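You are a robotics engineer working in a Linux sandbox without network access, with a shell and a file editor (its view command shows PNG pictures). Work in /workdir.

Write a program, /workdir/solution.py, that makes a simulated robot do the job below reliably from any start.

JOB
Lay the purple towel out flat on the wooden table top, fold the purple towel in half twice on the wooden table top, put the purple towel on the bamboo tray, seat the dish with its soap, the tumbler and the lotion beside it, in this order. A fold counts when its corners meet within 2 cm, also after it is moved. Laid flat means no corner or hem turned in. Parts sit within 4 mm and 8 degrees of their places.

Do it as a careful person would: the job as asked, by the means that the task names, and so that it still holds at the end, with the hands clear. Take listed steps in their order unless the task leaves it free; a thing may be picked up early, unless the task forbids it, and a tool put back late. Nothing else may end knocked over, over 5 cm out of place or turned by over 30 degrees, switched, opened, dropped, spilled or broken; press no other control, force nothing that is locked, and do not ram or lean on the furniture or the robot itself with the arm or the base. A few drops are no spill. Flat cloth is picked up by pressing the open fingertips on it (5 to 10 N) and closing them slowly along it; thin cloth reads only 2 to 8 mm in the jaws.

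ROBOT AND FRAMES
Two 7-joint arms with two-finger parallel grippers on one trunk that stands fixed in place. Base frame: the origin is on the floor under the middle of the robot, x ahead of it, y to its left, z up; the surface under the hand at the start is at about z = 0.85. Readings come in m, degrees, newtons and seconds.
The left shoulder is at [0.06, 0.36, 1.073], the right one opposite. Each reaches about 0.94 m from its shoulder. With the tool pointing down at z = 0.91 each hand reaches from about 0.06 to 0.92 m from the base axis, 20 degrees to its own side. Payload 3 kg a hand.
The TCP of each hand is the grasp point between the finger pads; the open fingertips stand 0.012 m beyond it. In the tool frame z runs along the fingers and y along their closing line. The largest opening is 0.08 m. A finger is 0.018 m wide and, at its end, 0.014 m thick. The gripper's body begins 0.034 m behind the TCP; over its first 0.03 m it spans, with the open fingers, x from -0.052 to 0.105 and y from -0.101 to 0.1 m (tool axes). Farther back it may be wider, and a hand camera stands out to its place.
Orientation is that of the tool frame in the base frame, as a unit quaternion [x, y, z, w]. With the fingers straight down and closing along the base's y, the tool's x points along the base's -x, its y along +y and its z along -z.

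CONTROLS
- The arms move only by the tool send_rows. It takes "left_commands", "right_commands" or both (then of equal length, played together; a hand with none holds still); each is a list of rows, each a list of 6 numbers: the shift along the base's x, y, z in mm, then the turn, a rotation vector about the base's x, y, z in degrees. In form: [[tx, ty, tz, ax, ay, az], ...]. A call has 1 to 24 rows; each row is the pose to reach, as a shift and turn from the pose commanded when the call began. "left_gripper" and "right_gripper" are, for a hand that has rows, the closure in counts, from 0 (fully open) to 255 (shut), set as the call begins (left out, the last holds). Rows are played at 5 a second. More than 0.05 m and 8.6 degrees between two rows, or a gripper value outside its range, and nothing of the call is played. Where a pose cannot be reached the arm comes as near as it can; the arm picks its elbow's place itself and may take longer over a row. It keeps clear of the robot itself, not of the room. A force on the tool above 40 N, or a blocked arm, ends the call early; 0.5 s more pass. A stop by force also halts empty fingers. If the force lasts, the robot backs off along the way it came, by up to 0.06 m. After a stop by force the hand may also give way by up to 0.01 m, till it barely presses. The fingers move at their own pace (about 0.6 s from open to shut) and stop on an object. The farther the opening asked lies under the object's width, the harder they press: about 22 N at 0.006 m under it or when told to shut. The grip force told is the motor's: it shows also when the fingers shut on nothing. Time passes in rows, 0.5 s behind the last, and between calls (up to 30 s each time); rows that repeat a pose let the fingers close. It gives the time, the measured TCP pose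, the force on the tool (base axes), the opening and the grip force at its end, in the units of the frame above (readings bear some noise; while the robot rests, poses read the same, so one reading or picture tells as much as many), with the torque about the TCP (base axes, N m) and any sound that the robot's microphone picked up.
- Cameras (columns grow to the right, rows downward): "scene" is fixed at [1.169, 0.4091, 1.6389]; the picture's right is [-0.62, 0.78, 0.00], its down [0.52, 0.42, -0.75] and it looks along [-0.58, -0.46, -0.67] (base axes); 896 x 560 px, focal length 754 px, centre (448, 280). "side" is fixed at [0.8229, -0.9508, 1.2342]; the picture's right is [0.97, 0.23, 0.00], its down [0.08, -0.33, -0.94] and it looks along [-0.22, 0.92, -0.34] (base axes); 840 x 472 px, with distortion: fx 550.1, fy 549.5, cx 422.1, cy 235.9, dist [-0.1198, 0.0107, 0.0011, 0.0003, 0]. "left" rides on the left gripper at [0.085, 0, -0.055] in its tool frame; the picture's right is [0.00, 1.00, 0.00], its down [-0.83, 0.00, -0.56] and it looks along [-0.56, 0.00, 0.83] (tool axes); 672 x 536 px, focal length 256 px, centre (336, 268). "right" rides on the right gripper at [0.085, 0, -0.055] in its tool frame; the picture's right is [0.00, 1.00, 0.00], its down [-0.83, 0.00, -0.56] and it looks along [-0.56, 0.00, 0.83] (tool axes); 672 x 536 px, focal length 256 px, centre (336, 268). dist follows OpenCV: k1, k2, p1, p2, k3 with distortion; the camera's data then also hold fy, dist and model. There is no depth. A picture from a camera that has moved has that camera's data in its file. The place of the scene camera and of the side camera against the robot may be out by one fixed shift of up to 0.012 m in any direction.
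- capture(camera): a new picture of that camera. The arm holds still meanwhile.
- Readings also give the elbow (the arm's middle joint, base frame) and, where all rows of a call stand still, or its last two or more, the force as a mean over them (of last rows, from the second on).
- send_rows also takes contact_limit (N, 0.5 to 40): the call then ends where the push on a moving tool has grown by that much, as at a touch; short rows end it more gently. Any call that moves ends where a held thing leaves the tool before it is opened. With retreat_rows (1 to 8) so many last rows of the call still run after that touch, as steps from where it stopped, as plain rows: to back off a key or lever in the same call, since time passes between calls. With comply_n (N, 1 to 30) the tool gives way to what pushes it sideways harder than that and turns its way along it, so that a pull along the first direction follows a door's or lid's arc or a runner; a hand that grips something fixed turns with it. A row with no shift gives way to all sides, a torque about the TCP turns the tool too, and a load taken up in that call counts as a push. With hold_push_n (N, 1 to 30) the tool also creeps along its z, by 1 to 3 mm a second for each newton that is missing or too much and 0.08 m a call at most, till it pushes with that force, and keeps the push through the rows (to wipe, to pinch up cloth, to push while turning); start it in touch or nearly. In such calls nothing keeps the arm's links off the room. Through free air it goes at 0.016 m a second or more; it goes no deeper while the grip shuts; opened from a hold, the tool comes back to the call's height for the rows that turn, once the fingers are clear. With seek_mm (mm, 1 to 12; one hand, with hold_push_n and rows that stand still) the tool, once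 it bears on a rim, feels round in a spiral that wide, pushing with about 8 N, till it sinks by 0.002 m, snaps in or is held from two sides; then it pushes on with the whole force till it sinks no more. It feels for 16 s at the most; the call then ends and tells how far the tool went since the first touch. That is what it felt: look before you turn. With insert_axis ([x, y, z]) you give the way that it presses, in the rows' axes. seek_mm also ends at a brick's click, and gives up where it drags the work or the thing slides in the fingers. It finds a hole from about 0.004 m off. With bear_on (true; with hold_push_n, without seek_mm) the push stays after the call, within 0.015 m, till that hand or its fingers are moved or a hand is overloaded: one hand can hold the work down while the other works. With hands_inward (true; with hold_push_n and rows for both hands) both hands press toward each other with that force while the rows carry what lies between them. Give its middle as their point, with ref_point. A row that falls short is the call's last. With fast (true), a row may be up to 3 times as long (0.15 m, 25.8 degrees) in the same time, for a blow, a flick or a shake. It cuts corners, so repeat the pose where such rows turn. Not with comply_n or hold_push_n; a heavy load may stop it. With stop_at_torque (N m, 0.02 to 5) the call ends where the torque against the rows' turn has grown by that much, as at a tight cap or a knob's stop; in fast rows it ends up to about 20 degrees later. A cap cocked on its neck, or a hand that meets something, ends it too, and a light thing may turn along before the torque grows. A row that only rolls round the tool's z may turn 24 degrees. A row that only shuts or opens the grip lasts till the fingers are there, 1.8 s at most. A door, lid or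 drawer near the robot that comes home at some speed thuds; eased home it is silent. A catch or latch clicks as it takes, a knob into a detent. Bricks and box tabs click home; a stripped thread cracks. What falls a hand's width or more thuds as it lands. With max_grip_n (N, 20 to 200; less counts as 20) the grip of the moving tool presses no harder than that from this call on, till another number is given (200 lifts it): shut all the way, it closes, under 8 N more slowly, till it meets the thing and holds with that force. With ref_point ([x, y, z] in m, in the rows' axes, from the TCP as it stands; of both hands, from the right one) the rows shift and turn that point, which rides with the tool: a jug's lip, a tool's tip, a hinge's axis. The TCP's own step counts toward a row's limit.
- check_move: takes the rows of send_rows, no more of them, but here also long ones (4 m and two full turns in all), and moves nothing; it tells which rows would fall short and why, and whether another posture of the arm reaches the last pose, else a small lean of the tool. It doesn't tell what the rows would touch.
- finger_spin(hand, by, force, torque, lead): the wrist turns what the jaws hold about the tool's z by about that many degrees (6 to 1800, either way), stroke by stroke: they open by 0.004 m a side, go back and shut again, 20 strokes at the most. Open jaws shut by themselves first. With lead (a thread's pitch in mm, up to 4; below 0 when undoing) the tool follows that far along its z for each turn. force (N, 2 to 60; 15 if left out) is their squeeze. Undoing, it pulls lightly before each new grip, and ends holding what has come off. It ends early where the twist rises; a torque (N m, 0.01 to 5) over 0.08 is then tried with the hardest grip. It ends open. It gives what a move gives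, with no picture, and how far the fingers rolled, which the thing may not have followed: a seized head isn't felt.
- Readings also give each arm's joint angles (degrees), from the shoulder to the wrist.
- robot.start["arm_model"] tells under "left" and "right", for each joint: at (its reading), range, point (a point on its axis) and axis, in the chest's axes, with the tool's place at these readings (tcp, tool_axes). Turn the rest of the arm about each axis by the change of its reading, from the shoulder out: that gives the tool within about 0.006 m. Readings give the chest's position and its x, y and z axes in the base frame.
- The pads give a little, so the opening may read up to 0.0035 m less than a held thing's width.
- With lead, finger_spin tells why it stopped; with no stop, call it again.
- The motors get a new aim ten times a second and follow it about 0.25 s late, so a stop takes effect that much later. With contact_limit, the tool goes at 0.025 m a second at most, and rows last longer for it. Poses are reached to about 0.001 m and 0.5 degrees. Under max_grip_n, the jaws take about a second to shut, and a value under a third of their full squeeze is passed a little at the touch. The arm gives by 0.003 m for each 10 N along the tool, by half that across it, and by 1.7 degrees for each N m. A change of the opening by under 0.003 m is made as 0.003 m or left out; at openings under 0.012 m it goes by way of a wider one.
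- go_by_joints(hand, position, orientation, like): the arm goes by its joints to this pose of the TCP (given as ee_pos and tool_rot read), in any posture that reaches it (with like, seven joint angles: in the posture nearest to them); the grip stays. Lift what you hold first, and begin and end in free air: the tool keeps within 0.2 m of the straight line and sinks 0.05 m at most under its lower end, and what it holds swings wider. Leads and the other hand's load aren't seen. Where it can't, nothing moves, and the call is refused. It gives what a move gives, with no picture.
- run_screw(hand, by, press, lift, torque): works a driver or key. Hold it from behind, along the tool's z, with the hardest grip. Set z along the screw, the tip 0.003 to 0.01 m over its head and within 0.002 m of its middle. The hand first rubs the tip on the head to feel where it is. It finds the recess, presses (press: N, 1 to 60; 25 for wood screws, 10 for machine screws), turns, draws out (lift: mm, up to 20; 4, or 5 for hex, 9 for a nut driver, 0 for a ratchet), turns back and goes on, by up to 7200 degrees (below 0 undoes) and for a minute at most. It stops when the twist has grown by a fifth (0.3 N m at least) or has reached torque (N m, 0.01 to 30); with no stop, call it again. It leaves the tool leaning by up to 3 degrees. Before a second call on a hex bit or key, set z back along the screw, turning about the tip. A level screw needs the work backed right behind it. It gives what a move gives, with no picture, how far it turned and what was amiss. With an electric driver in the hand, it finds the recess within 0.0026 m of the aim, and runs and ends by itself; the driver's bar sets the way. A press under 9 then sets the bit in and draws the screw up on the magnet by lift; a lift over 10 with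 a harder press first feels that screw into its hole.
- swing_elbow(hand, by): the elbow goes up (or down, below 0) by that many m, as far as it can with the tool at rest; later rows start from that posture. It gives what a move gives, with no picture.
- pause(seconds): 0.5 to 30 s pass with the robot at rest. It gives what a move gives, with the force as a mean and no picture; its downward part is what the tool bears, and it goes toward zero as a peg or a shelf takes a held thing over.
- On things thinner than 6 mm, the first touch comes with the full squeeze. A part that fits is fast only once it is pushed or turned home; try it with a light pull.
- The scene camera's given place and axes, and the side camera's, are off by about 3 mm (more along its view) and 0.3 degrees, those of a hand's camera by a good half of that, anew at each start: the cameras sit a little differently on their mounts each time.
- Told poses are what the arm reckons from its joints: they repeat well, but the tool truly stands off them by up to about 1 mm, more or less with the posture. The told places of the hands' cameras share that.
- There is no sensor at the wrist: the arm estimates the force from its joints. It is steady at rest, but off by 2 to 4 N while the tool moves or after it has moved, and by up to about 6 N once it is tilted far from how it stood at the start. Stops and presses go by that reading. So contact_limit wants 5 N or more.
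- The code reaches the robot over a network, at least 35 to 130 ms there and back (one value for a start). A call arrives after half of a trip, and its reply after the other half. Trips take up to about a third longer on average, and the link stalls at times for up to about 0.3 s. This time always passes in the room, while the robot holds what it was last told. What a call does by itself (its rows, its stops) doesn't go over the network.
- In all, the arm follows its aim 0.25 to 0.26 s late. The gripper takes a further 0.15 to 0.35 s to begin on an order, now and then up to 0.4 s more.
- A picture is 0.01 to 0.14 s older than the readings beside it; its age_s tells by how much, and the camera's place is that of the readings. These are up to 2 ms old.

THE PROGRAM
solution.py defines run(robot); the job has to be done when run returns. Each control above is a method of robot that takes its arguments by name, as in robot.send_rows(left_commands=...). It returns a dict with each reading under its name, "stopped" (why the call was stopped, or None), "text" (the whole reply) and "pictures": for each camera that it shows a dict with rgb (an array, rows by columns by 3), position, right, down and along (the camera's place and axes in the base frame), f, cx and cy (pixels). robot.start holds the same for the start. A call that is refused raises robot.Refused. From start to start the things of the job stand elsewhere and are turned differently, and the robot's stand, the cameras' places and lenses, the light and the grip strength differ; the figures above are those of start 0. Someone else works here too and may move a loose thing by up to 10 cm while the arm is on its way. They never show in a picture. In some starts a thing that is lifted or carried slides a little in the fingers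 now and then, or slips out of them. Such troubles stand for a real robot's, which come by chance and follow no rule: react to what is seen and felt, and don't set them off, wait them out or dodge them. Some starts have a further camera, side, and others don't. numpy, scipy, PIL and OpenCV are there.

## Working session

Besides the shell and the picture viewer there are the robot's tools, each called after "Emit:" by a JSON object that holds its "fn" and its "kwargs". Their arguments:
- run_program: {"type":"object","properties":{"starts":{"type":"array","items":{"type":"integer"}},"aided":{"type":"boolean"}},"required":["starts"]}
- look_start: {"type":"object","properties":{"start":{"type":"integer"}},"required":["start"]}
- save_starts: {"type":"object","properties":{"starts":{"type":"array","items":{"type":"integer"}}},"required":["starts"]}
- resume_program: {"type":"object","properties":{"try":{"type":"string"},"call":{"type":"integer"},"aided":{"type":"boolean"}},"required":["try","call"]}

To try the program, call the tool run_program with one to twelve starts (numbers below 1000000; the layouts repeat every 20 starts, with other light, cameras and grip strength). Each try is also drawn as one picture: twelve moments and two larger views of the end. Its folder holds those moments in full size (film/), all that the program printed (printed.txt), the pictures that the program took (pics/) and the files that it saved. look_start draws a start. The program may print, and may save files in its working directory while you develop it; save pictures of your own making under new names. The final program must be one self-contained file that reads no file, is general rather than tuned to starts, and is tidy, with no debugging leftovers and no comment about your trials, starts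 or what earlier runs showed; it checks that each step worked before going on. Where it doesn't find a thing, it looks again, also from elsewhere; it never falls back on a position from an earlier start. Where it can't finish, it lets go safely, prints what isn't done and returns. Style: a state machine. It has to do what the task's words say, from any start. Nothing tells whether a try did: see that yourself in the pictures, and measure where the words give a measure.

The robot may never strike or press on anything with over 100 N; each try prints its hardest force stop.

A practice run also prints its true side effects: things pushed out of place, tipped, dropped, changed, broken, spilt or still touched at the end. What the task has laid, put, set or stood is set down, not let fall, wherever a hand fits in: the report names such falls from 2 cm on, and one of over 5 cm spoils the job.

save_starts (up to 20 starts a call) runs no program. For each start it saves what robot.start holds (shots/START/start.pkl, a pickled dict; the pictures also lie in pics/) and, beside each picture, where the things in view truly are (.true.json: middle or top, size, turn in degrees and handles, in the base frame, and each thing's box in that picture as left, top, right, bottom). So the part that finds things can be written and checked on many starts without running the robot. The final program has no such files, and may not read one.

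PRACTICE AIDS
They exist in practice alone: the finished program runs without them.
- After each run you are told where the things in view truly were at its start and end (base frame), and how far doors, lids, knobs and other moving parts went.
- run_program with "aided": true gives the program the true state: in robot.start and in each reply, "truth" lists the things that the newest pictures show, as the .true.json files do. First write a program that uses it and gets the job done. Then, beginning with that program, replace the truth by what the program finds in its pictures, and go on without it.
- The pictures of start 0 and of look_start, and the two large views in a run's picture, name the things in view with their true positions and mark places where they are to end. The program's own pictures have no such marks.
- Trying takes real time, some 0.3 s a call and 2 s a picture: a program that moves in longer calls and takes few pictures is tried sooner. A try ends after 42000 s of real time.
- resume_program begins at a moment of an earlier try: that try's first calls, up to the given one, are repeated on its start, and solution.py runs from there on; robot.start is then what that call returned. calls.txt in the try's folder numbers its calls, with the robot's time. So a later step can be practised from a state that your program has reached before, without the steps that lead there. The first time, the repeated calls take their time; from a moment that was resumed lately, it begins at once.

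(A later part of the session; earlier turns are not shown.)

```bash
cd /workdir && cat src/e_plan.py src/c_models.py
```

```text
# ---------------------------------------------------------------- room for the hand

@dataclass(frozen=True)
class Block:
    """An upright box or cylinder that reaches from the table up to its top."""
    place: Place
    size: np.ndarray
    top: float
    is_round: bool = False

    @staticmethod
    def around(item, place):
        return Block(Place.upright(place.xy, 0, place.yaw), item.size[:2], place.height + item.size[2], item.is_round)

    def distance(self, points):
        local = abs(self.place.turn.inv().apply(points - self.place.origin)[:, :2])
        beside = np.linalg.norm(local, axis=1) - self.size[0] / 2 if self.is_round else (local - self.size / 2).max(axis=1)
        return np.maximum(beside, points[:, 2] - TABLE_Z - self.top).min()


def tray_blocks(tray):
    """The walls, the divider and the folded towel."""
    x, y = (Tray.SIZE - Tray.WALL) / 2
    across, along = vec(Tray.SIZE[0], Tray.WALL), vec(Tray.WALL, Tray.SIZE[1])
    parts = [((0, y), across, Tray.HEIGHT), ((0, -y), across, Tray.HEIGHT), ((0, Tray.DIVIDER_Y), across, Tray.HEIGHT),
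             ((x, 0), along, Tray.HEIGHT), ((-x, 0), along, Tray.HEIGHT), (Tray.BAY, Tray.BAY_SIZE - 0.03, 0.045)]
    return [Block(Place.upright(tray.of([*centre, 0])[:2], 0, tray.yaw), size, top) for centre, size, top in parts]


def hand_points(opening):
    """Points on the underside of the hand, in the tool's axes."""
    body = [box((-0.028, 0, 0.028), np.linspace(-0.102, 0.102, 21), (-0.034, -0.06)),
            box((-0.052, -0.04), (-0.018, 0, 0.018), (-0.038, -0.06)),
            box(np.linspace(0.04, 0.106, 7), (-0.016, 0, 0.016), (-0.037,))]
    fingers = [box((-0.009, 0, 0.009), side * (opening / 2 + thick * vec(0, 0.5, 1)), (z,)) for side in (-1, 1)
               for thick, z in ((0.014, FINGERTIP), (0.014, -0.005), (0.021, -0.012), (0.027, -0.018))]
    return np.vstack(body + fingers)


def room(points, blocks):
    return min(block.distance(points) for block in blocks)


def in_hand(pose, points):
    return pose.point + pose.rotation.apply(points)


@dataclass(frozen=True)
class Grasp:
    """How the right hand takes an item and how it is turned at the seat."""
    item: Item
    above_foot: float
    width: float
    turn: float = 0.0
    pitch: float = 0.0
    pick_yaw: float = 0.0
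    seat_yaw: float = 0.0

    def yaws(self, place):
        if self.item.is_round:
            return range(-60, 151, 30)
        first = wrap(place.yaw + self.turn, 180, -15)
        return [yaw for yaw in (first, first + 180) if yaw < 160]

    def pose(self, place, near_yaw):
        yaw = near_yaw if self.item.is_round else wrap(place.yaw + self.turn, 180, near_yaw)
        return Pose(place.xy, place.height + self.above_foot, yaw, self.pitch * heading(yaw))


GRASPS = (Grasp(DISH, 0.02, 0.056),
          Grasp(SOAP, 0.025, 0.044), Grasp(SOAP, 0.025, 0.068, turn=90),
          Grasp(TUMBLER, 0.064, 0.056),
          Grasp(LOTION, 0.057, 0.03), Grasp(LOTION, 0.0765, 0.018),
          Grasp(TOPPLED[TUMBLER], 0.036, 0.054), Grasp(TOPPLED[LOTION], 0.018, 0.03))
APPROACH_GAP, RELEASE_GAP = 0.012, 0.008


def grasps_of(item):
    return [grasp for grasp in GRASPS if grasp.item is item]


def plan_grasp(item, place, seat, blocks, avoid):
    """The grasp that leaves most room at both ends with little turning and leaning."""
    def merit(grasp, at, yaw, gap):
        pose = grasp.pose(at, yaw)
        clear = room(in_hand(pose, hand_points(grasp.width + gap)), blocks)
        short = 300 * max(0.0, -spare_reach(RIGHT, pose.moved(up=0.04)))
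        hidden = room(lift([at.xy - 0.055 * heading(yaw)], 0.065), blocks) < 0.008
        return 1000 * min(clear, 0.005) + 100 * min(clear, 0.02) - short - 2 * hidden

    best = (-np.inf, None)
    for (rank, grasp), pitch in itertools.product(enumerate(grasps_of(item)), (0, -10, 10, -20, 20, -30, 30)):
        grasp = replace(grasp, pitch=pitch)
        picks = {yaw: merit(grasp, place, yaw, APPROACH_GAP) for yaw in grasp.yaws(place)}
        puts = {yaw: merit(grasp, seat, yaw, RELEASE_GAP) for yaw in grasp.yaws(seat)}
        for (pick_yaw, pick), (seat_yaw, put) in itertools.product(picks.items(), puts.items()):
            effort = abs(pitch) / 15 + abs(pick_yaw - seat_yaw) / 90 + abs(seat_yaw - 60) / 200 + 3 * rank
            tried = any(other.item is item and abs(other.pick_yaw - pick_yaw) < 15 and other.pitch == pitch
                        for other in avoid)
            score = pick + put - effort - 20 * tried
            if score > best[0]:
                best = (score, replace(grasp, pick_yaw=pick_yaw, seat_yaw=seat_yaw))
    return best[1]


def passing_height(start, end, points, blocks):
    """The lowest height at which these points of the tool pass over everything on the way."""
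    height = max(start.height, end.height)
    way = [start.toward(end, share) for share in np.linspace(0, 1, 25)]
    while min(room(in_hand(within_reach(RIGHT, pose.at(height)), points), blocks) for pose in way) < 0.015 and height < 0.25:
        height += 0.01
    return height


# ---------------------------------------------------------------- rigid things

@dataclass(frozen=True)
class Place:
    """Where a rigid thing is: the middle of its foot and its turn."""
    origin: np.ndarray
    turn: Rotation

    @staticmethod
    def upright(xy, height, yaw=0.0):
        return Place(lift(xy, height), Rotation.from_euler("z", yaw, degrees=True))

    @property
    def xy(self):
        return self.origin[:2]

    @property
    def height(self):
        return self.origin[2] - TABLE_Z

    @property
    def yaw(self):
        return bearing(self.turn.apply([1, 0, 0]))

    @property
    def tilt(self):
        return math.degrees(math.acos(min(1.0, self.turn.apply([0, 0, 1])[2])))

    def of(self, points):
        return self.origin + np.asarray(points) @ self.turn.as_matrix().T

    def nudged(self, by):
        return Place(self.of(by[:3]), self.turn * Rotation.from_rotvec(by[3:]))


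def circle(radius, z, centre=(0.0, 0.0)):
    return np.array([[*(centre + radius * heading(angle)), z] for angle in range(0, 360, 10)])


def rectangle(size, z, centre=(0.0, 0.0)):
    return np.array([[*(centre + vec(*size) * corner / 2), z] for corner in ((1, 1), (-1, 1), (-1, -1), (1, -1))])


def rounded(length, width, radius, z):
    return np.array([[*(vec(x * (length / 2 - radius), y * (width / 2 - radius)) + radius * heading(start + a)), z]
                     for x, y, start in ((1, 1, 0), (-1, 1, 90), (-1, -1, 180), (1, -1, 270))
                     for a in (0, 30, 60, 90)])


def along_loop(corners, spacing, measure=None):
    """Evenly spaced points on a closed polygon, each with the number of its side."""
    measure = corners if measure is None else measure
    lengths = np.linalg.norm(np.roll(measure, -1, 0) - measure, axis=1)
    ends = np.cumsum(lengths)
    run = np.arange(spacing / 2, ends[-1], spacing)
    side = np.searchsorted(ends, run)
    share = 1 - (ends[side] - run) / lengths[side]
    return corners[side] + (np.roll(corners, -1, 0) - corners)[side] * share[:, None], side


def outward(tangents):
    return np.c_[tangents[:, 1], -tangents[:, 0]] / np.linalg.norm(tangents, axis=1, keepdims=True)


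PROFILE_STEP = 0.5


def falls(values):
    return values[:, :-2] - values[:, 2:]


def find_edges(shape, place, view, reach):
    """Outline points of a shape, their normals in the picture, the edge's pixel and its clearness."""
    points, normals = shape.outline(place, view)
    pixels = view.project(place.of(points))
    steps = np.arange(-reach - 1, reach + 1.01, PROFILE_STEP)
    across = pixels[:, None] + normals[:, None] * steps[None, :, None]
    contrast = shape.contrast(view, across, fine=reach < 4)
    steps = steps[1:-1]
    best = 1 + np.argmax((contrast * np.exp(-0.5 * (steps / reach) ** 2))[:, 1:-1], axis=1)
    before, peak, after = (contrast[np.arange(len(points)), best + k] for k in (-1, 0, 1))
    between = np.clip(0.5 * (before - after) / np.minimum(before - 2 * peak + after, -1e-9), -1, 1)
    offsets = steps[best] + PROFILE_STEP * between
    seen = sample(view.clear, across).min(axis=1) > 0.99
    clearness = np.clip(peak, 0, 1) * (peak >= 0.97 * np.maximum(before, after))
    return points[seen], normals[seen], (pixels + normals * offsets[:, None])[seen], clearness[seen]


def misses(place, view, edges):
    points, normals, pixels, _ = edges
    return np.sum((view.project(place.of(points)) - pixels) * normals, axis=1)


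def fit(shape, guess, views, slack, reaches=(8, 5, 3, 2), mount_slack=()):
    """Moves a shape onto its edges in the views; slack is how freely it may shift and turn.

    With mount_slack the camera's seat on the hand is fitted as well.
    Gives the place, the share of the outline that met an edge, and the mount.
    """
    scale = vec(*slack, *mount_slack)
    state = np.zeros(len(scale))

    def placed(state):
        if len(mount_slack):
            for view in views:
                view.remount((state * scale)[6:])
        return guess.nudged((state * scale)[:6])

    def residuals(state):
        place = placed(state)
        parts = [np.sqrt(weight) * misses(place, view, found) for view, found, weight in zip(views, edges, weights)]
        return np.concatenate([*parts, state])

    for reach in reaches:
        edges = [find_edges(shape, placed(state), view, reach) for view in views]
        for tolerance in (reach, reach / 2.5, reach / 4):
            place = placed(state)
            weights = [found[3] / (1 + (misses(place, view, found) / tolerance) ** 2) ** 2
                       for view, found in zip(views, edges)]
            now = residuals(state)
            slopes = np.array([(residuals(state + 1e-3 * k) - now) / 1e-3 for k in np.eye(len(state))]).T
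            state = state - np.linalg.solve(slopes.T @ slopes, slopes.T @ now)
    place = placed(state)
    met = np.concatenate([(abs(misses(place, view, found)) < 1.3) & (found[3] > 0.2)
                          for view, found in zip(views, edges)])
    return place, met.sum() / max(len(met), 30), (state * scale)[6:]


def on_level(slide=0.02, turn=0.3, rise=1e-5):
    return slide, slide, rise, 1e-5, 1e-5, turn


class Tray:
    """The bamboo tray, known by the lit tops of its walls. The seats lie on its -y side."""
    SIZE = vec(0.25, 0.33)
    WALL, HEIGHT, FLOOR = 0.006, 0.026, 0.006
    DIVIDER_Y = -0.055
    BAY, BAY_SIZE = vec(0.0, 0.0535), vec(0.238, 0.211)
    DISH_SEAT, TUMBLER_SEAT, LOTION_SEAT = vec(-0.068, -0.108), vec(0.019, -0.108), vec(0.088, -0.108)

    def __init__(self):
        inside = self.SIZE - 2 * self.WALL
        self.walls = [rectangle(self.SIZE, self.HEIGHT), rectangle(inside, self.HEIGHT)[::-1],
                      rectangle((inside[0], self.WALL), self.HEIGHT, (0, self.DIVIDER_Y))]
        seats = [rectangle((0.095, 0.067), 0.012, self.DISH_SEAT), rectangle((0.087, 0.059), 0.012, self.DISH_SEAT)[::-1],
                 circle(0.03, 0.014, self.TUMBLER_SEAT), circle(0.026, 0.014, self.TUMBLER_SEAT)[::-1],
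                 circle(0.02, 0.02, self.LOTION_SEAT), circle(0.016, 0.02, self.LOTION_SEAT)[::-1]]
        points, tangents = [], []
        for loops, spacing in ((self.walls, 0.008), (seats, 0.004)):
            for loop in loops:
                on_loop, side = along_loop(loop, spacing)
                points.append(on_loop)
                tangents.append((np.roll(loop, -1, 0) - loop)[side])
        self.points, tangents = np.vstack(points), np.vstack(tangents)
        self.tangents = tangents / np.linalg.norm(tangents, axis=1, keepdims=True)

    def outline(self, place, view):
        ahead = view.project(place.of(self.points + 0.001 * self.tangents))
        return self.points, outward(view.project(place.of(self.points)) - ahead + 1e-9)

    def contrast(self, view, across, fine):
        green = sample(view.colour[..., 1], across)
        covered = np.maximum(sample(view.looks["purple"], across), sample(view.looks["teal"], across))
        return falls(green) / (0.12 * green.max(axis=1, keepdims=True) + 5) * (covered.max(axis=1, keepdims=True) < 0.5)

    def search(self, view, grid):
        """The best match of thin bright lines to the walls, anywhere on the grid."""
        points = grid.points(self.HEIGHT)
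        lines = cv2.morphologyEx(view.at("light", points), cv2.MORPH_TOPHAT, np.ones((7, 7), np.uint8))
        lines = (np.minimum(lines, 0.25) * view.at("wood", points) * view.sees(points)).astype(np.float32)
        middle = np.vstack([along_loop(rectangle(self.SIZE - self.WALL, 0), grid.cell)[0],
                            along_loop(rectangle((self.SIZE[0], 1e-4), 0, (0, self.DIVIDER_Y)), 2 * grid.cell)[0]])
        half = round(0.22 / grid.cell)
        best = (-1.0, None)
        for yaw in range(-30, 31, 2):
            pattern = np.zeros((2 * half + 1,) * 2, np.float32)
            cells = np.round(Place.upright((0, 0), 0, yaw).of(middle)[:, :2] / grid.cell).astype(int) + half
            pattern[cells[:, 0], cells[:, 1]] = 1 / len(cells)
            pattern = cv2.GaussianBlur(pattern, (0, 0), 0.8) - cv2.GaussianBlur(pattern, (0, 0), 5)
            match = cv2.filter2D(lines, -1, pattern, borderType=cv2.BORDER_CONSTANT)
            if match.max() > best[0]:
                best = (match.max(), Place.upright(grid.xy(np.unravel_index(match.argmax(), match.shape)), 0, yaw))
        return best[1]


TRAY = Tray()


@dataclass(frozen=True, eq=False)
class Item:
    """One of the goods, long side along x: convex parts from the top down, and marks that show its materials."""
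    name: str
    material: str
    parts: tuple
    marks: tuple
    period: int  # The turn after which it looks the same; 0 if it is round.

    @property
    def is_round(self):
        return self.period == 0

    @property
    def size(self):
        return np.ptp(np.vstack(self.parts), axis=0)

    def slack(self, slide, turn, rise):
        """How freely a fit may move it. A toppled item may rest on a rim with one end."""
        return slide, slide, rise, 1e-5, 0.15 if self.period == 360 else 1e-5, 1e-5 if self.is_round else turn

    def outline(self, place, view):
        points, normals, covers = [], [], []
        for part in self.parts:
            pixels = view.project(place.of(part)).astype(np.float32)
            hull = cv2.convexHull(pixels, returnPoints=False)[:, 0]
            spacing = max(2.0, cv2.arcLength(pixels[hull], True) / 120)
            on_hull, side = along_loop(part[hull], spacing, pixels[hull])
            shown = [all(cv2.pointPolygonTest(cover, pixel.tolist(), True) < -2 for cover in covers)
                     for pixel in view.project(place.of(on_hull))]
            points.append(on_hull[shown])
            normals.append(outward((np.roll(pixels[hull], -1, 0) - pixels[hull])[side])[shown])
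            covers.append(pixels[hull])
        return np.vstack(points), np.vstack(normals)

    def contrast(self, view, across, fine):
        like = sample(view.looks[self.material], across)
        change = np.linalg.norm([falls(sample(view.colour[..., k], across)) for k in range(3)], axis=0)
        ends = ndimage.maximum_filter1d(np.maximum(falls(like), 0), 3, axis=1)
        return change / (change + 15) * (np.minimum(2.5 * ends, 1) + (0.4 if fine else 0.2))

    def likeness(self, view, origins, yaw):
        """For each foot point: how well the marks show there and the surroundings differ."""
        turn = Rotation.from_euler("z", yaw, degrees=True)
        shown = [view.at(material, origins[:, None] + turn.apply(points)).mean(axis=1)
                 for material, points in self.marks]
        material, rim = self.marks[0]
        away = outward(np.roll(rim, -1, 0) - np.roll(rim, 1, 0))
        around = rim + 0.008 * np.c_[away, np.zeros(len(rim))]
        spill = view.at(material, origins[:, None] + turn.apply(around)).mean(axis=1)
        return np.prod(shown, axis=0) * (1 - 0.7 * spill)

    def search(self, view, grid, height, taken):
        """Likely places on the grid, the best first."""
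        shows = cv2.blur(view.at(self.marks[0][0], grid.points(height + self.size[2])), (5, 5)) > 0.3
        origins = grid.points(height)[shows & view.sees(grid.points(height + self.size[2]))]
        for xy in taken:
            origins = origins[np.linalg.norm(origins[:, :2] - xy, axis=1) > 0.042]
        if not len(origins):
            return []
        yaws = list(range(0, self.period, 15)) or [0]
        scores = np.array([self.likeness(view, origins, yaw) for yaw in yaws])
        places = []
        while len(places) < 3 and scores.max() > 0.15:
            turn, spot = np.unravel_index(scores.argmax(), scores.shape)
            places.append(Place.upright(origins[spot, :2], height, yaws[turn]))
            scores[:, np.linalg.norm(origins - origins[spot], axis=1) < 0.02] = 0
        return places


def band(length, width, radius, z):
    return along_loop(rounded(length, width, radius, z), 0.008)[0]


def bevelled(length, width, radius, levels):
    return np.vstack([rounded(length - 2 * inset, width - 2 * inset, radius - inset, z) for inset, z in levels])


def turned(levels):
    return np.vstack([circle(radius, z) for radius, z in levels])


DISH = Item("dish", "teal",
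            (bevelled(0.084, 0.056, 0.0012, ((0.001, 0), (0, 0.001), (0, 0.017), (0.001, 0.018))),),
            (("teal", band(0.08, 0.052, 0.002, 0.018)),), 180)
SOAP = Item("soap", "soap",
            (bevelled(0.068, 0.044, 0.008, ((0.007, 0), (0.002, 0.002), (0, 0.007), (0, 0.017), (0.002, 0.022),
                                            (0.007, 0.024))),),
            (("cream", band(0.061, 0.037, 0.006, 0.022)), ("cream", band(0.04, 0.016, 0.006, 0.024))), 180)
TUMBLER = Item("tumbler", "teal", (turned(((0.0245, 0), (0.028, 0.078))),),
               (("teal", circle(0.026, 0.078)), ("teal", circle(0.014, 0.03))), 0)
LOTION = Item("lotion", "lotion",
              (turned(((0.009, 0.063), (0.009, 0.077), (0.008, 0.078))),
               turned(((0.014, 0), (0.015, 0.002), (0.015, 0.058), (0.0095, 0.062)))),
              (("white", circle(0.0065, 0.078)), ("peach", circle(0.013, 0.058))), 0)
GOODS = (DISH, SOAP, TUMBLER, LOTION)
TOPPLED_GRIP = 0.05


def toppled(item, marks):
    """The item on its side, its foot toward x and the point where it is gripped over the origin."""
    parts = tuple(np.c_[TOPPLED_GRIP - part[:, 2], part[:, 1], part[:, 0] + item.size[0] / 2] for part in item.parts)
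    return Item("toppled " + item.name, item.material, parts[::-1], marks, 360)


TOPPLED = {TUMBLER: toppled(TUMBLER, (("teal", band(0.07, 0.044, 0.004, 0.038) + [0.011, 0, 0]),)),
           LOTION: toppled(LOTION, (("lotion", band(0.05, 0.024, 0.004, 0.018) + [0.02, 0, 0]),
                                    ("white", circle(0.004, 0.018, (-0.02, 0)))))}


def locate(item, view, grid, taken=()):
    """How sure it is, and where the item is in this view or None. Other things stand at the spots that are taken."""
    best = (0.3, None)
    for guess in item.search(view, grid, 0.005, taken):
        place, met, _ = fit(item, guess, [view], item.slack(0.01, 0.2, 0.002))
        score = met * math.sqrt(item.likeness(view, place.origin[None], place.yaw)[0])
        if score > best[0]:
            best = (score, place)
    return best


def held_place(item, view, expected):
    """Where the held item really is. It may have slid or swung in the fingers."""
    def tried(start):
        return fit(item, start, [view], (0.002, 0.0005, 0.003, 0.005, 0.04, 0.01), reaches=(3, 3, 2))[:2]

    place, met = tried(expected)
    if met > 0.8:
        return place, met
    middle = vec(0, 0, 0.75 * item.size[2])
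    for ahead, down, swing in itertools.product((0, -0.004, 0.004), (0, 0.004, 0.008, 0.012), (0, -0.17, 0.17)):
        if ahead and swing:
            continue
        pivot = middle - Rotation.from_rotvec([0, swing, 0]).apply(middle)
        other, other_met = tried(expected.nudged(vec(*(pivot + [ahead, 0, -down]), 0, swing, 0)))
        if other_met > met + 0.08:
            place, met = other, other_met
    return place, met


def rests_on_rim(item, view, level, met):
    """True if the outline is met clearly better with one side raised than in the level place."""
    raised = [level.nudged(vec(0, 0, 0.003, *tilt, 0)) for tilt in ((0.1, 0), (-0.1, 0), (0, 0.07), (0, -0.07))]
    return any(fit(item, place, [view], (0.004, 0.004, 0.001, 0.01, 0.01, 0.1), (4, 3, 2))[1] > met + 0.14
               for place in raised)


def table_edge(view):
    """The x of the table's near edge: the first long step from the dull floor up to wood. None if not in view."""
    grid = Grid(view.position[:2] - [0.15, 0.3], view.position[:2] + [0.3, 0.3], 0.002)
    points = grid.points(0)
    glow = view.at("light", points) + 2 * view.at("warmth", points)
    step = ndimage.gaussian_filter1d(glow, 1.5, axis=0, order=1) * np.roll(view.at("wood", points), -3, axis=0)
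    known = ndimage.minimum_filter1d(view.sees(points), 11, axis=0, mode="constant")
    rows = np.array([np.percentile(row[seen], 35) if seen.sum() > 80 else 0 for row, seen in zip(step, known)])
    if rows.max() < 0.04:
        return None
    first = np.argmax(rows > max(0.04, 0.4 * rows.max()))
    return float(grid.low[0] + grid.cell * (first + rows[first:first + 5].argmax()))
```

```bash
cd /workdir && cat src/b_view.py src/d_towel.py; cat dev/wrap.py dev/log.py
```

```text
# ---------------------------------------------------------------- pictures

def lift(xy, height):
    """Points on a level at this height over the table."""
    xy = np.asarray(xy, float)
    return np.concatenate([xy, np.full((*xy.shape[:-1], 1), TABLE_Z + height)], -1)


def box(xs, ys, zs):
    return np.array([(x, y, z) for x in xs for y in ys for z in zs], float)


def ramp(values, zero, one):
    return np.clip((values - zero) / (one - zero), 0, 1)


def sample(image, pixels):
    """The image between its pixels; zero outside it."""
    places = [pixels[..., 1] - 0.5, pixels[..., 0] - 0.5]
    return ndimage.map_coordinates(image, places, order=1)


@dataclass(frozen=True)
class Grid:
    """Square cells over a patch of the table; rows run along x and columns along y."""
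    low: np.ndarray
    high: np.ndarray
    cell: float

    def points(self, height):
        xs, ys = (np.arange(a, b, self.cell) for a, b in zip(self.low, self.high))
        return lift(np.stack(np.meshgrid(xs, ys, indexing="ij"), -1), height)

    def xy(self, cells):
        return self.low + self.cell * np.asarray(cells)


class View:
    """A picture of a hand's camera, with how much each pixel looks like each material."""

    def __init__(self, picture, hand_pose, opening, mount, wood):
        self.told_position = np.asarray(picture["position"], float)
        self.told_axes = np.array([picture["right"], picture["down"], picture["along"]], float)
        self.focal, self.centre = picture["f"], vec(picture["cx"], picture["cy"])
        self.remount(mount)
        self.clear = self.beside_hand(picture["rgb"].shape[:2], hand_pose, opening)
        self.colour = cv2.GaussianBlur(picture["rgb"].astype(np.float32), (0, 0), 0.7)
        colour = np.log(self.colour + 4)
        channels = np.array([colour[..., 0] - colour[..., 1], colour[..., 2] - colour[..., 1], colour[..., 1]])
        self.wood = self.find_wood(channels) if wood is None else wood
        self.looks = self.materials(*(channels - self.wood[:, None, None]))

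    def remount(self, mount):
        """Corrects the told camera by a shift and a turn in its own axes."""
        self.position = self.told_position + mount[:3] @ self.told_axes
        self.axes = Rotation.from_rotvec(mount[3:]).as_matrix() @ self.told_axes

    def project(self, points):
        local = (points - self.position) @ self.axes.T
        return self.centre + self.focal * local[..., :2] / np.maximum(local[..., 2:], 1e-3)

    def at(self, material, points):
        return sample(self.looks[material], self.project(points))

    def sees(self, points):
        return sample(self.clear, self.project(points)) > 0.99

    def beside_hand(self, size, hand_pose, opening):
        parts = [box((-0.028, 0.024), (-0.1, 0.1), (-0.036, -0.05))]
        for side in (-1, 1):
            parts.append(np.vstack([
                box((-0.009, 0.009), side * (opening / 2 + vec(-0.001, 0.015)), (0.0115,)),
                box((-0.01, 0.011), side * (opening / 2 + vec(-0.001, 0.03)), (-0.034,))]))
        clear = np.ones(size, np.float32)
        for part in parts:
            pixels = self.project(hand_pose.point + hand_pose.rotation.apply(part))
            cv2.fillConvexPoly(clear, cv2.convexHull(pixels.astype(np.int32)), 0)
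        return clear

    def find_wood(self, channels):
        """The colour of the table top, in a picture that shows much of it."""
        red, blue, _ = channels
        wood = (red > 0.08) & (red < 0.5) & (blue < -0.27) & (self.clear > 0)
        return np.median(channels[:, wood if wood.mean() > 0.02 else self.clear > 0], axis=1)

    @staticmethod
    def materials(red, blue, light):
        """The channels are logarithms, relative to the wood: red and blue over green, and green."""
        teal = ramp(red, -0.24, -0.42)
        peach = (ramp(blue + red, 0.08, 0.16) * ramp(red, -0.09, -0.04)
                 * ramp(blue, 0.04, 0.1) * ramp(blue, 0.45, 0.35))
        pale = ramp(red, -0.05, -0.08) * ramp(light, -0.15, 0.05) * ramp(blue + red, 0.36, 0.28) * (1 - teal)
        return {
            "light": light,
            "warmth": red - blue,
            "wood": ramp(blue - red - 0.5 * np.maximum(light, -0.3), 0.28, 0.18),
            "purple": ramp(np.minimum(0.95 * blue, blue + 1.2 * red), 0.22, 0.42),
            "teal": np.maximum(teal, ramp(light, -1.8, -2.4) * ramp(red, 0.0, -0.15)),
            "cream": pale * ramp(blue - red + 0.25 * light, 0.1, 0.17) * ramp(blue - 0.3 * light, 0.27, 0.21),
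            "soap": (ramp(red + 0.42 * blue, 0.02, -0.02) * ramp(blue - 0.3 * np.maximum(light, 0), 0.24, 0.16)
                     * ramp(light, -1.0, -0.6) * (1 - teal)),
            "white": pale * ramp(blue, 0.2, 0.27),
            "peach": peach,
            "lotion": np.maximum(peach, pale * ramp(blue, 0.04, 0.12))}


# ---------------------------------------------------------------- the towel in the pictures

TOWEL_LENGTH, TOWEL_WIDTH = 0.36, 0.3
TOWEL_AREA = TOWEL_LENGTH * TOWEL_WIDTH
NEAR, FAR = -1, 1


@dataclass(frozen=True)
class Outline:
    """The towel from above. Ahead is the one of its two axes that lies closer to x."""
    border: np.ndarray
    area: float
    whole: bool

    @property
    def ahead(self):
        return heading(wrap(cv2.minAreaRect(self.border.astype(np.float32))[2], 90))

    def corner(self, far, left):
        """The outermost point toward a corner; far and left are 1 or -1."""
        out = self.border @ (far * self.ahead + left * left_of(self.ahead))
        return self.border[out > out.max() - 0.001].mean(axis=0)

    @property
    def corners(self):
        """Near right, far right, far left, near left."""
        return np.array([self.corner(*signs) for signs in ((-1, -1), (1, -1), (1, 1), (-1, 1))])

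    @property
    def centre(self):
        return np.array(cv2.minAreaRect(self.border.astype(np.float32))[0])

    @property
    def size(self):
        return vec(np.ptp(self.border @ self.ahead), np.ptp(self.border @ left_of(self.ahead)))

    @property
    def sides(self):
        """The lengths of the right, far, left and near sides."""
        return np.linalg.norm(self.corners - np.roll(self.corners, -1, 0), axis=1)

    def measures(self, depth, width, tolerance, either_way=False):
        """True if the sides that run ahead have this depth and the others this width."""
        fits = np.all(abs(self.sides - [depth, width] * 2) < tolerance)
        return bool(fits) or either_way and self.measures(width, depth, tolerance)

    def hem(self, end):
        """For each hand, the point just inside its corner on the hem at the NEAR or FAR end."""
        ys = {RIGHT: self.corner(end, -1)[1] + 0.022, LEFT: self.corner(end, 1)[1] - 0.024}
        return {hand: vec(end * np.max(end * self.border[abs(self.border[:, 1] - y) < 0.005, 0]), y)
                for hand, y in ys.items()}

    def meeting_point(self, end, layers):
        """The point of a hem that a fold lays on the other hem's, and the way across that hem.

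        A towel that is folded once has all its corners on the right.
        """
        right, left = self.corner(end, -1), self.corner(end, 1)
        if layers == 1:
            return (right + left) / 2, -left_of(unit(left - right))
        return right, unit(self.corners[[1, 2]].sum(axis=0) - self.corners[[0, 3]].sum(axis=0))

    def moved(self, by):
        return replace(self, border=self.border + by)

    def widened(self, by):
        """The border, moved outward by this much."""
        loop = self.border[::5]
        away = outward(np.roll(loop, -3, 0) - np.roll(loop, 3, 0) + 1e-9)
        return loop + by * away * np.sign(np.sum(away * (loop - self.centre)))

    def still_there(self, views, height, table_edge_x):
        """True if these close views show cloth just inside the outline and none well outside it."""
        for by in (-0.012, 0.03):
            points = lift(self.widened(by), height)
            points = points[points[:, 0] > table_edge_x + 0.01]
            close = [points[view.sees(points) & (np.linalg.norm(points - view.position, axis=1) < 0.24)]
                     for view in views]
            purple = np.concatenate([view.at("purple", some) > 0.5 for view, some in zip(views, close)])
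            if len(purple) > 20 and np.mean(purple == (by < 0)) < 0.85:
                return False
        return True

    def stands_up(self, views, height):
        """True if one of the views shows cloth well outside the outline, as where a corner is raised."""
        outside = lift(self.widened(0.014), height)
        return any(np.sum(view.sees(outside) & (view.at("purple", outside) > 0.5)) >= 2 for view in views)


def towel_outline(views, grid, height):
    """The largest purple patch; each spot is judged by the camera that is most nearly over it."""
    points = grid.points(height)
    weights = [view.sees(points) / np.linalg.norm(points - view.position, axis=-1) ** 8 for view in views]
    purple = sum(w * view.at("purple", points) for w, view in zip(weights, views)) / (sum(weights) + 1e-9)
    patch = cv2.morphologyEx((purple > 0.5).astype(np.uint8), cv2.MORPH_OPEN, np.ones((2, 2), np.uint8), anchor=(0, 0))
    contours = cv2.findContours(((purple > 0.5) & (cv2.dilate(patch, np.ones((5, 5), np.uint8)) > 0)).astype(np.uint8),
                                cv2.RETR_EXTERNAL, cv2.CHAIN_APPROX_NONE)[0]
    if not contours:
        return None
    cells = max(contours, key=cv2.contourArea)
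    area = cv2.contourArea(cells) * grid.cell ** 2
    if area < 0.008:
        return None
    cells = cells[:, 0, ::-1]
    unknown = ndimage.maximum_filter(sum(weights) == 0, 5, mode="constant", cval=True)
    return Outline(grid.xy(cells), area, not unknown[cells[:, 0], cells[:, 1]].any())


def best_path(gain):
    """The column in each row that gives the greatest sum, moving one column a row at most."""
    totals = [gain[0]]
    for row in gain[1:]:
        totals.append(row + ndimage.maximum_filter1d(totals[-1], 3))
    path = [int(totals[-1].argmax())]
    for total in totals[-2::-1]:
        low = max(0, path[-1] - 1)
        path.append(low + int(total[low:path[-1] + 2].argmax()))
    return np.array(path[::-1])


def top_hem(view, outline, height):
    """Points along the free hem on top of the bundle, right to left. It casts a shadow on its far side."""
    ahead, left = outline.ahead, left_of(outline.ahead)
    along, across = np.arange(-0.19, 0.19, 0.002), np.arange(-0.09, 0.09, 0.001)
    xy = outline.centre + along[:, None, None] * left + across[None, :, None] * ahead
    light, purple = view.at("light", lift(xy, height)), view.at("purple", lift(xy, height)) > 0.5
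    inside = ndimage.binary_erosion(ndimage.binary_closing(purple, np.ones((3, 5))), np.ones((1, 7)))
    share = np.cumsum(purple, axis=1) / np.maximum(purple.sum(axis=1, keepdims=True), 1)
    step = -ndimage.gaussian_filter(light, (1.2, 1.0), order=(0, 1))
    gain = np.where(inside & (share > 0.45), np.clip(step, 0, 0.04), 0)
    path = best_path(gain)
    rows = np.arange(len(path))
    on_top = np.flatnonzero(purple[rows, np.maximum(path - 5, 0)])
    evidence = gain[rows, path]
    if len(on_top) < 100 or np.mean(evidence[on_top] > 0.01) < 0.5:
        return None
    curve = np.polyfit(along, across[path], 4, w=evidence)
    line = outline.centre + along[:, None] * left + np.polyval(curve, along)[:, None] * ahead
    return line[view.at("purple", lift(line - 0.004 * ahead, height)) > 0.5]


# ---------------------------------------------------------------- dev wrapper
import traceback, time as _time
def print(*a): log('  P', *a)
GOODS_ANYWAY = False
_N = [0]; _TAG = ['start']
_look = Job.look
def _pic(self, hand):
    r = self.robot.capture(camera=hand); _N[0] += 1
    a = self.arms.reply
    log('PIC', _N[0], _TAG[0], hand, 'open', '%.4f' % self.arms.opening(hand), json.dumps(dict(tcp=list(map(float, a[hand + '_ee_pos'])), q=list(map(float, a[hand + '_tool_rot'])), mount=list(map(float, self.mount[hand])), truth=r.get('truth', []))))
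    self.last_truth = r
    for t in r.get('truth', []): self.seen[t['name']] = t
    v = View(r['pictures'][hand], self.arms.pose[hand], self.arms.opening(hand), self.mount[hand], self.wood[hand]); self.wood[hand] = v.wood
    return v
Job.look = _pic
Job.seen = {}
def towel_line(job):
    t = job.seen.get('purple towel')
    if not t or 'own_corners' not in t: return ''
    c = np.array(t['own_corners']); d = lambda i, j: np.linalg.norm(c[i] - c[j])
    return 'c0 %s rel %s d01 %.0f d32 %.0f max %.0f' % (mm(c[0] - [job.edge or 0, 0, TABLE_Z]), [mm(c[k] - c[0]) for k in (1, 2, 3)], 1000 * d(0, 1), 1000 * d(3, 2), 1000 * max(d(i, j) for i in range(4) for j in range(4))) + ' xy %.0f' % (1000 * max(np.linalg.norm((c[i] - c[j])[:2]) for i in range(4) for j in range(4))) + ' top %.0f open %.2f' % (1000 * t['top_z'] - 850, t['lies_open']) + (' sides %s' % mm(job.towel.sides) if job.towel else '')
def goods_line(job):
    out = []
    for it, n in ((DISH, 'ribbed soap dish'), (SOAP, 'guest soap'), (TUMBLER, 'teal tumbler'), (LOTION, 'guest lotion bottle')):
        t, tr = job.seen.get(n), job.seen.get('bamboo guest tray')
        if t and tr: out.append('%s %s y%.0f' % (it.name, m1(np.array(t['centre']) - [*tr['centre'][:2], TABLE_Z]), t['yaw']))
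    return ' | '.join(out)
def _state(name):
    f = getattr(Job, name)
    def g(self):
        _TAG[0] = name; t0 = self.arms.reply['time']; ok = False
        try:
            r = f(self); ok = True
            return r
        finally:
            log('S', name, 'ok' if ok else 'FAIL', 't%.0f-%.0f' % (t0, self.arms.reply['time']), goods_line(self) if name in GOODS_STATES else towel_line(self), 'J', *[np.round(self.arms.reply[h + '_joint angles']).astype(int).tolist() for h in BOTH])
    g.__name__ = name
    setattr(Job, name, g)
GOODS_STATES = ('find_item', 'stand_up', 'take_item', 'put_item', 'check_seat', 'review')
for _n in ('survey', 'bring_towel', 'spread_towel', 'fold_once', 'turn_strip', 'fold_twice', 'draw_packet', 'carry_towel', 'size_up', 'check_flat', 'smooth_towel', 'turn_over', 'check_bay', 'centre_packet') + GOODS_STATES: _state(_n)
_pinch = Job.pinch
def _lp(self, grips, jaws, force, *a, **k):
    r = _pinch(self, grips, jaws, force, *a, **k); log('   pinch', jaws, [m1(self.arms.opening(h)) for h in grips]); return r
Job.pinch = _lp
def _after(name, f):
    g = getattr(Job, name)
    def h(self, *a, **k):
        try: return g(self, *a, **k)
        finally: log('   ' + name, f(self))
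    setattr(Job, name, h)
_ops = lambda j: [m1(j.arms.opening(h)) for h in BOTH]
_after('pinch_top_layer', _ops)
_after('scoop', lambda j: '%s hem %s %s J %s' % (_ops(j), [mm(list(j.overhang(n).values())) for n in (1, 2)], towel_line(j), [np.round(j.arms.reply[h + '_joint angles']).astype(int).tolist() for h in BOTH]))
_after('draw_to', lambda j: mm(list(j.overhang(2).values())))
_pg = plan_grasp
def plan_grasp(*a):
    g = _pg(*a); log('   grasp', g.item.name, 'h', g.above_foot, 'p', g.pitch, '%.0f>%.0f' % (g.pick_yaw, g.seat_yaw)); return g
_hp = held_place
def held_place(item, view, expected):
    p, met = _hp(item, view, expected); log('   held', item.name, 'met %.2f' % met, 'off', m1(p.origin - expected.origin), 'tilt %.1f' % p.tilt); return p, met
def run(robot):
    job = Job(robot); log('start', start_id(robot))
    try: job.run(job.survey)
    except Exception: log(traceback.format_exc())
    log('cpu %.0f' % _time.process_time())


def log(*a):
    with open('log.txt', 'a') as f: f.write(' '.join(str(x) for x in a) + '\n')
def mm(v): return np.round(np.array(v) * 1000).astype(int).tolist()
def m1(v): return np.round(np.array(v) * 1000, 1).tolist()
def truth(r, name):
    for t in r.get('truth', []):
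        if t['name'] == name: return t
_send = Arms.send
def _logged(self, rows, jaws=None, **o):
    ok = _send(self, rows, jaws, **o)
    if not ok: log('   !!', 't%.0f' % self.reply['time'], (self.reply['stopped'] or '')[:90], [l[:200] for l in self.reply['text'].split('\n') if 'out of reach' in l])
    return ok
Arms.send = _logged
```

```bash
cd /workdir && ls runs | tail -15; grep -v '^PIC' runs/036_start142/log.txt | cut -c1-230 | sed -n 14,60p; echo; grep -n '' runs/036_start142/calls.txt | sed -n 75,135p | cut -c1-220
```

```text
033_start138
034_start121
035_start137
036_start140
036_start141
036_start142
036_start143
036_start144
036_start146
036_start150
036_start152
036_start153
036_start155
036_start157
036_start158
S draw_packet ok t114-128 c0 [-17, -132, 14] rel [[3, 11, 7], [1, 8, -11], [-1, 7, -5]] d01 13 d32 6 max 18 xy 11 top 33 open 0.26 sides [192, 137, 183, 161] J [46, -6, -29, 132, -3, 53, -71] [150, 24, -112, 139, 29, 54, -27]
   scoop [79.9, 11.0] hem [[185, 185], [22, 18]] c0 [-17, -132, 14] rel [[3, 11, 7], [1, 8, -11], [-1, 7, -5]] d01 13 d32 6 max 18 xy 11 top 33 open 0.26 sides [192, 137, 183, 161] J [[46, -6, -29, 132, -3, 53, -71], [136, 42, -64
S carry_towel ok t128-151 c0 [406, -387, 216] rel [[18, 9, 9], [-19, 21, -14], [-13, 16, -9]] d01 22 d32 9 max 45 xy 39 top 225 open 0.13 sides [192, 137, 183, 161] J [46, -6, -29, 132, -3, 53, -71] [73, -14, -72, 143, -34, 25, -6
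S check_bay ok t151-154 c0 [206, -392, 20] rel [[1, 13, 8], [-9, 14, -8], [-3, 9, -6]] d01 15 d32 8 max 19 xy 17 top 38 open 0.28 sides [166, 161, 189, 158] J [46, -6, -29, 132, -3, 53, -71] [126, -26, -115, 109, -26, 62, -69]
S find_item ok t154-158 dish [-205.0, 123.0, 14.0] y1 | soap [-203.0, 19.0, 17.0] y-54 | tumbler [-218.0, -71.0, 44.0] y179 | lotion [-200.0, -129.0, 44.0] y-89 J [46, -6, -29, 132, -3, 53, -71] [110, 31, -124, 136, 28, 66, -31]
   grasp dish h 0.02 p 0 -89>0
S take_item ok t158-166 dish [-205.0, 123.0, 14.0] y1 | soap [-203.0, 19.0, 17.0] y-54 | tumbler [-218.0, -71.0, 44.0] y179 | lotion [-200.0, -129.0, 44.0] y-89 J [46, -6, -29, 132, -3, 53, -71] [109, 55, -87, 147, 71, 60, 57]
   held dish met 0.67 off [1.5, 0.5, -0.6] tilt 0.6
   !! t173 stopped in row 4 (right hand): the force on the tool changed by as much as was asked; the  []
S put_item ok t166-175 dish [-68.0, -109.0, 32.0] y90 | soap [-203.0, 19.0, 17.0] y-54 | tumbler [-218.0, -71.0, 44.0] y179 | lotion [-200.0, -129.0, 44.0] y-89 J [46, -6, -29, 132, -3, 53, -71] [62, 30, -79, 123, 37, 56, -38]
  P the dish does not sit right
S check_seat ok t175-177 dish [-70.0, -108.0, 18.0] y90 | soap [-203.0, 19.0, 17.0] y-54 | tumbler [-218.0, -71.0, 44.0] y179 | lotion [-200.0, -129.0, 44.0] y-89 J [46, -6, -29, 132, -3, 53, -71] [54, 35, -73, 113, 38, 62, -37]
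   grasp dish h 0.02 p 0 -0>-0
   !! t181 stopped in row 1 (right hand): the force on the tool changed by as much as was asked; the  []
S take_item FAIL t177-181 dish [-70.0, -108.0, 18.0] y90 | soap [-203.0, 19.0, 17.0] y-54 | tumbler [-218.0, -71.0, 44.0] y179 | lotion [-200.0, -129.0, 44.0] y-89 J [46, -6, -29, 132, -3, 53, -71] [51, 37, -65, 124, 46, 49, -42]
  P take_item: the hand met something over the dish
S find_item ok t187-189 dish [-69.0, -108.0, 18.0] y90 | soap [-203.0, 19.0, 17.0] y-54 | tumbler [-218.0, -71.0, 44.0] y179 | lotion [-200.0, -129.0, 44.0] y-89 J [46, -7, -28, 132, -4, 54, -70] [8, -17, -16, 137, -5, 60, -5]
   grasp dish h 0.02 p 10 1>0
S take_item FAIL t189-196 dish [-69.0, -108.0, 18.0] y90 | soap [-203.0, 19.0, 17.0] y-54 | tumbler [-218.0, -71.0, 44.0] y179 | lotion [-200.0, -129.0, 44.0] y-89 J [46, -6, -28, 132, -4, 54, -70] [4, 17, -15, 133, 18, 22, -27]
  P take_item: the jaws did not close on the dish
S find_item FAIL t210-218 dish [-53.0, -108.0, 250.0] y90 | soap [-181.0, 71.0, 17.0] y-54 | tumbler [-196.0, -19.0, 44.0] y179 | lotion [-178.0, -77.0, 44.0] y-89 J [45, -7, -28, 132, -4, 54, -70] [4, 1, -22, 111, 1, 68, -18]
  P find_item: the dish is not to be seen
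S find_item ok t221-225 dish [-53.0, -108.0, 270.0] y90 | soap [-81.0, -230.0, 17.0] y-54 | tumbler [-96.0, -320.0, 44.0] y179 | lotion [-78.0, -378.0, 44.0] y-89 J [45, -7, -27, 132, -4, 54, -70] [18, -18, 0, 129, 0, 69, 17]
   grasp dish h 0.02 p 20 107>0
S take_item FAIL t225-230 dish [-356.0, -157.0, -841.0] y-167 | soap [-81.0, -231.0, 17.0] y-54 | tumbler [-99.0, -320.0, 44.0] y-176 | lotion [-78.0, -378.0, 44.0] y-89 J [45, -7, -27, 132, -4, 54, -70] [28, -2, -50, 143, 17, 54,
  P take_item: the dish is no longer there
S find_item FAIL t233-244 dish [-356.0, -157.0, -841.0] y-167 | soap [-81.0, -231.0, 17.0] y-54 | tumbler [-99.0, -320.0, 44.0] y-176 | lotion [-78.0, -378.0, 44.0] y-89 J [44, -7, -27, 132, -4, 54, -70] [0, 1, -18, 112, 0, 67, -1
  P find_item: the dish is not to be seen
  P Not done: seat the dish, seat the soap, seat the tumbler, seat the lotion
cpu 18

75:75 117.6 s send_rows
76:76 118.4 s send_rows
77:77 118.5 s capture
78:78 119.5 s send_rows
79:79 120.9 s send_rows
80:80 124.9 s send_rows
81:81 125.9 s send_rows
82:82 127.7 s send_rows
83:83 127.8 s capture
84:84 131.1 s send_rows
85:85 132.9 s send_rows
86:86 134.7 s send_rows
87:87 137.7 s send_rows
88:88 141.2 s send_rows
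89:89 141.3 s capture
90:90 145.9 s send_rows
91:91 147.5 s send_rows
92:92 151.4 s send_rows
93:93 153.5 s send_rows
94:94 153.6 s capture
95:95 157.6 s send_rows
96:96 157.7 s capture
97:97 161.6 s send_rows
98:98 161.7 s capture
99:99 163.1 s send_rows
100:100 164.4 s send_rows
101:101 165.8 s send_rows
102:102 169.6 s send_rows
103:103 169.8 s capture
104:104 171.0 s send_rows
105:105 172.6 s send_rows
106:106 173.8 s send_rows
107:107 175.4 s send_rows
108:108 176.7 s send_rows
109:109 176.8 s capture
110:110 178.1 s send_rows
111:111 178.2 s capture
112:112 179.5 s send_rows
113:113 180.7 s send_rows
114:114 183.0 s send_rows
115:115 184.2 s send_rows
116:116 187.1 s go_by_joints
117:117 188.9 s send_rows
118:118 189.0 s capture
119:119 191.3 s send_rows
120:120 191.4 s capture
121:121 192.8 s send_rows
122:122 194.1 s send_rows
123:123 195.5 s send_rows
124:124 196.3 s send_rows
125:125 197.1 s send_rows
126:126 202.9 s send_rows
127:127 204.2 s send_rows
128:128 209.8 s send_rows
129:129 211.1 s send_rows
130:130 211.2 s capture
131:131 214.1 s send_rows
132:132 214.2 s capture
133:133 217.6 s send_rows
134:134 217.7 s capture
135:135 219.9 s send_rows
```

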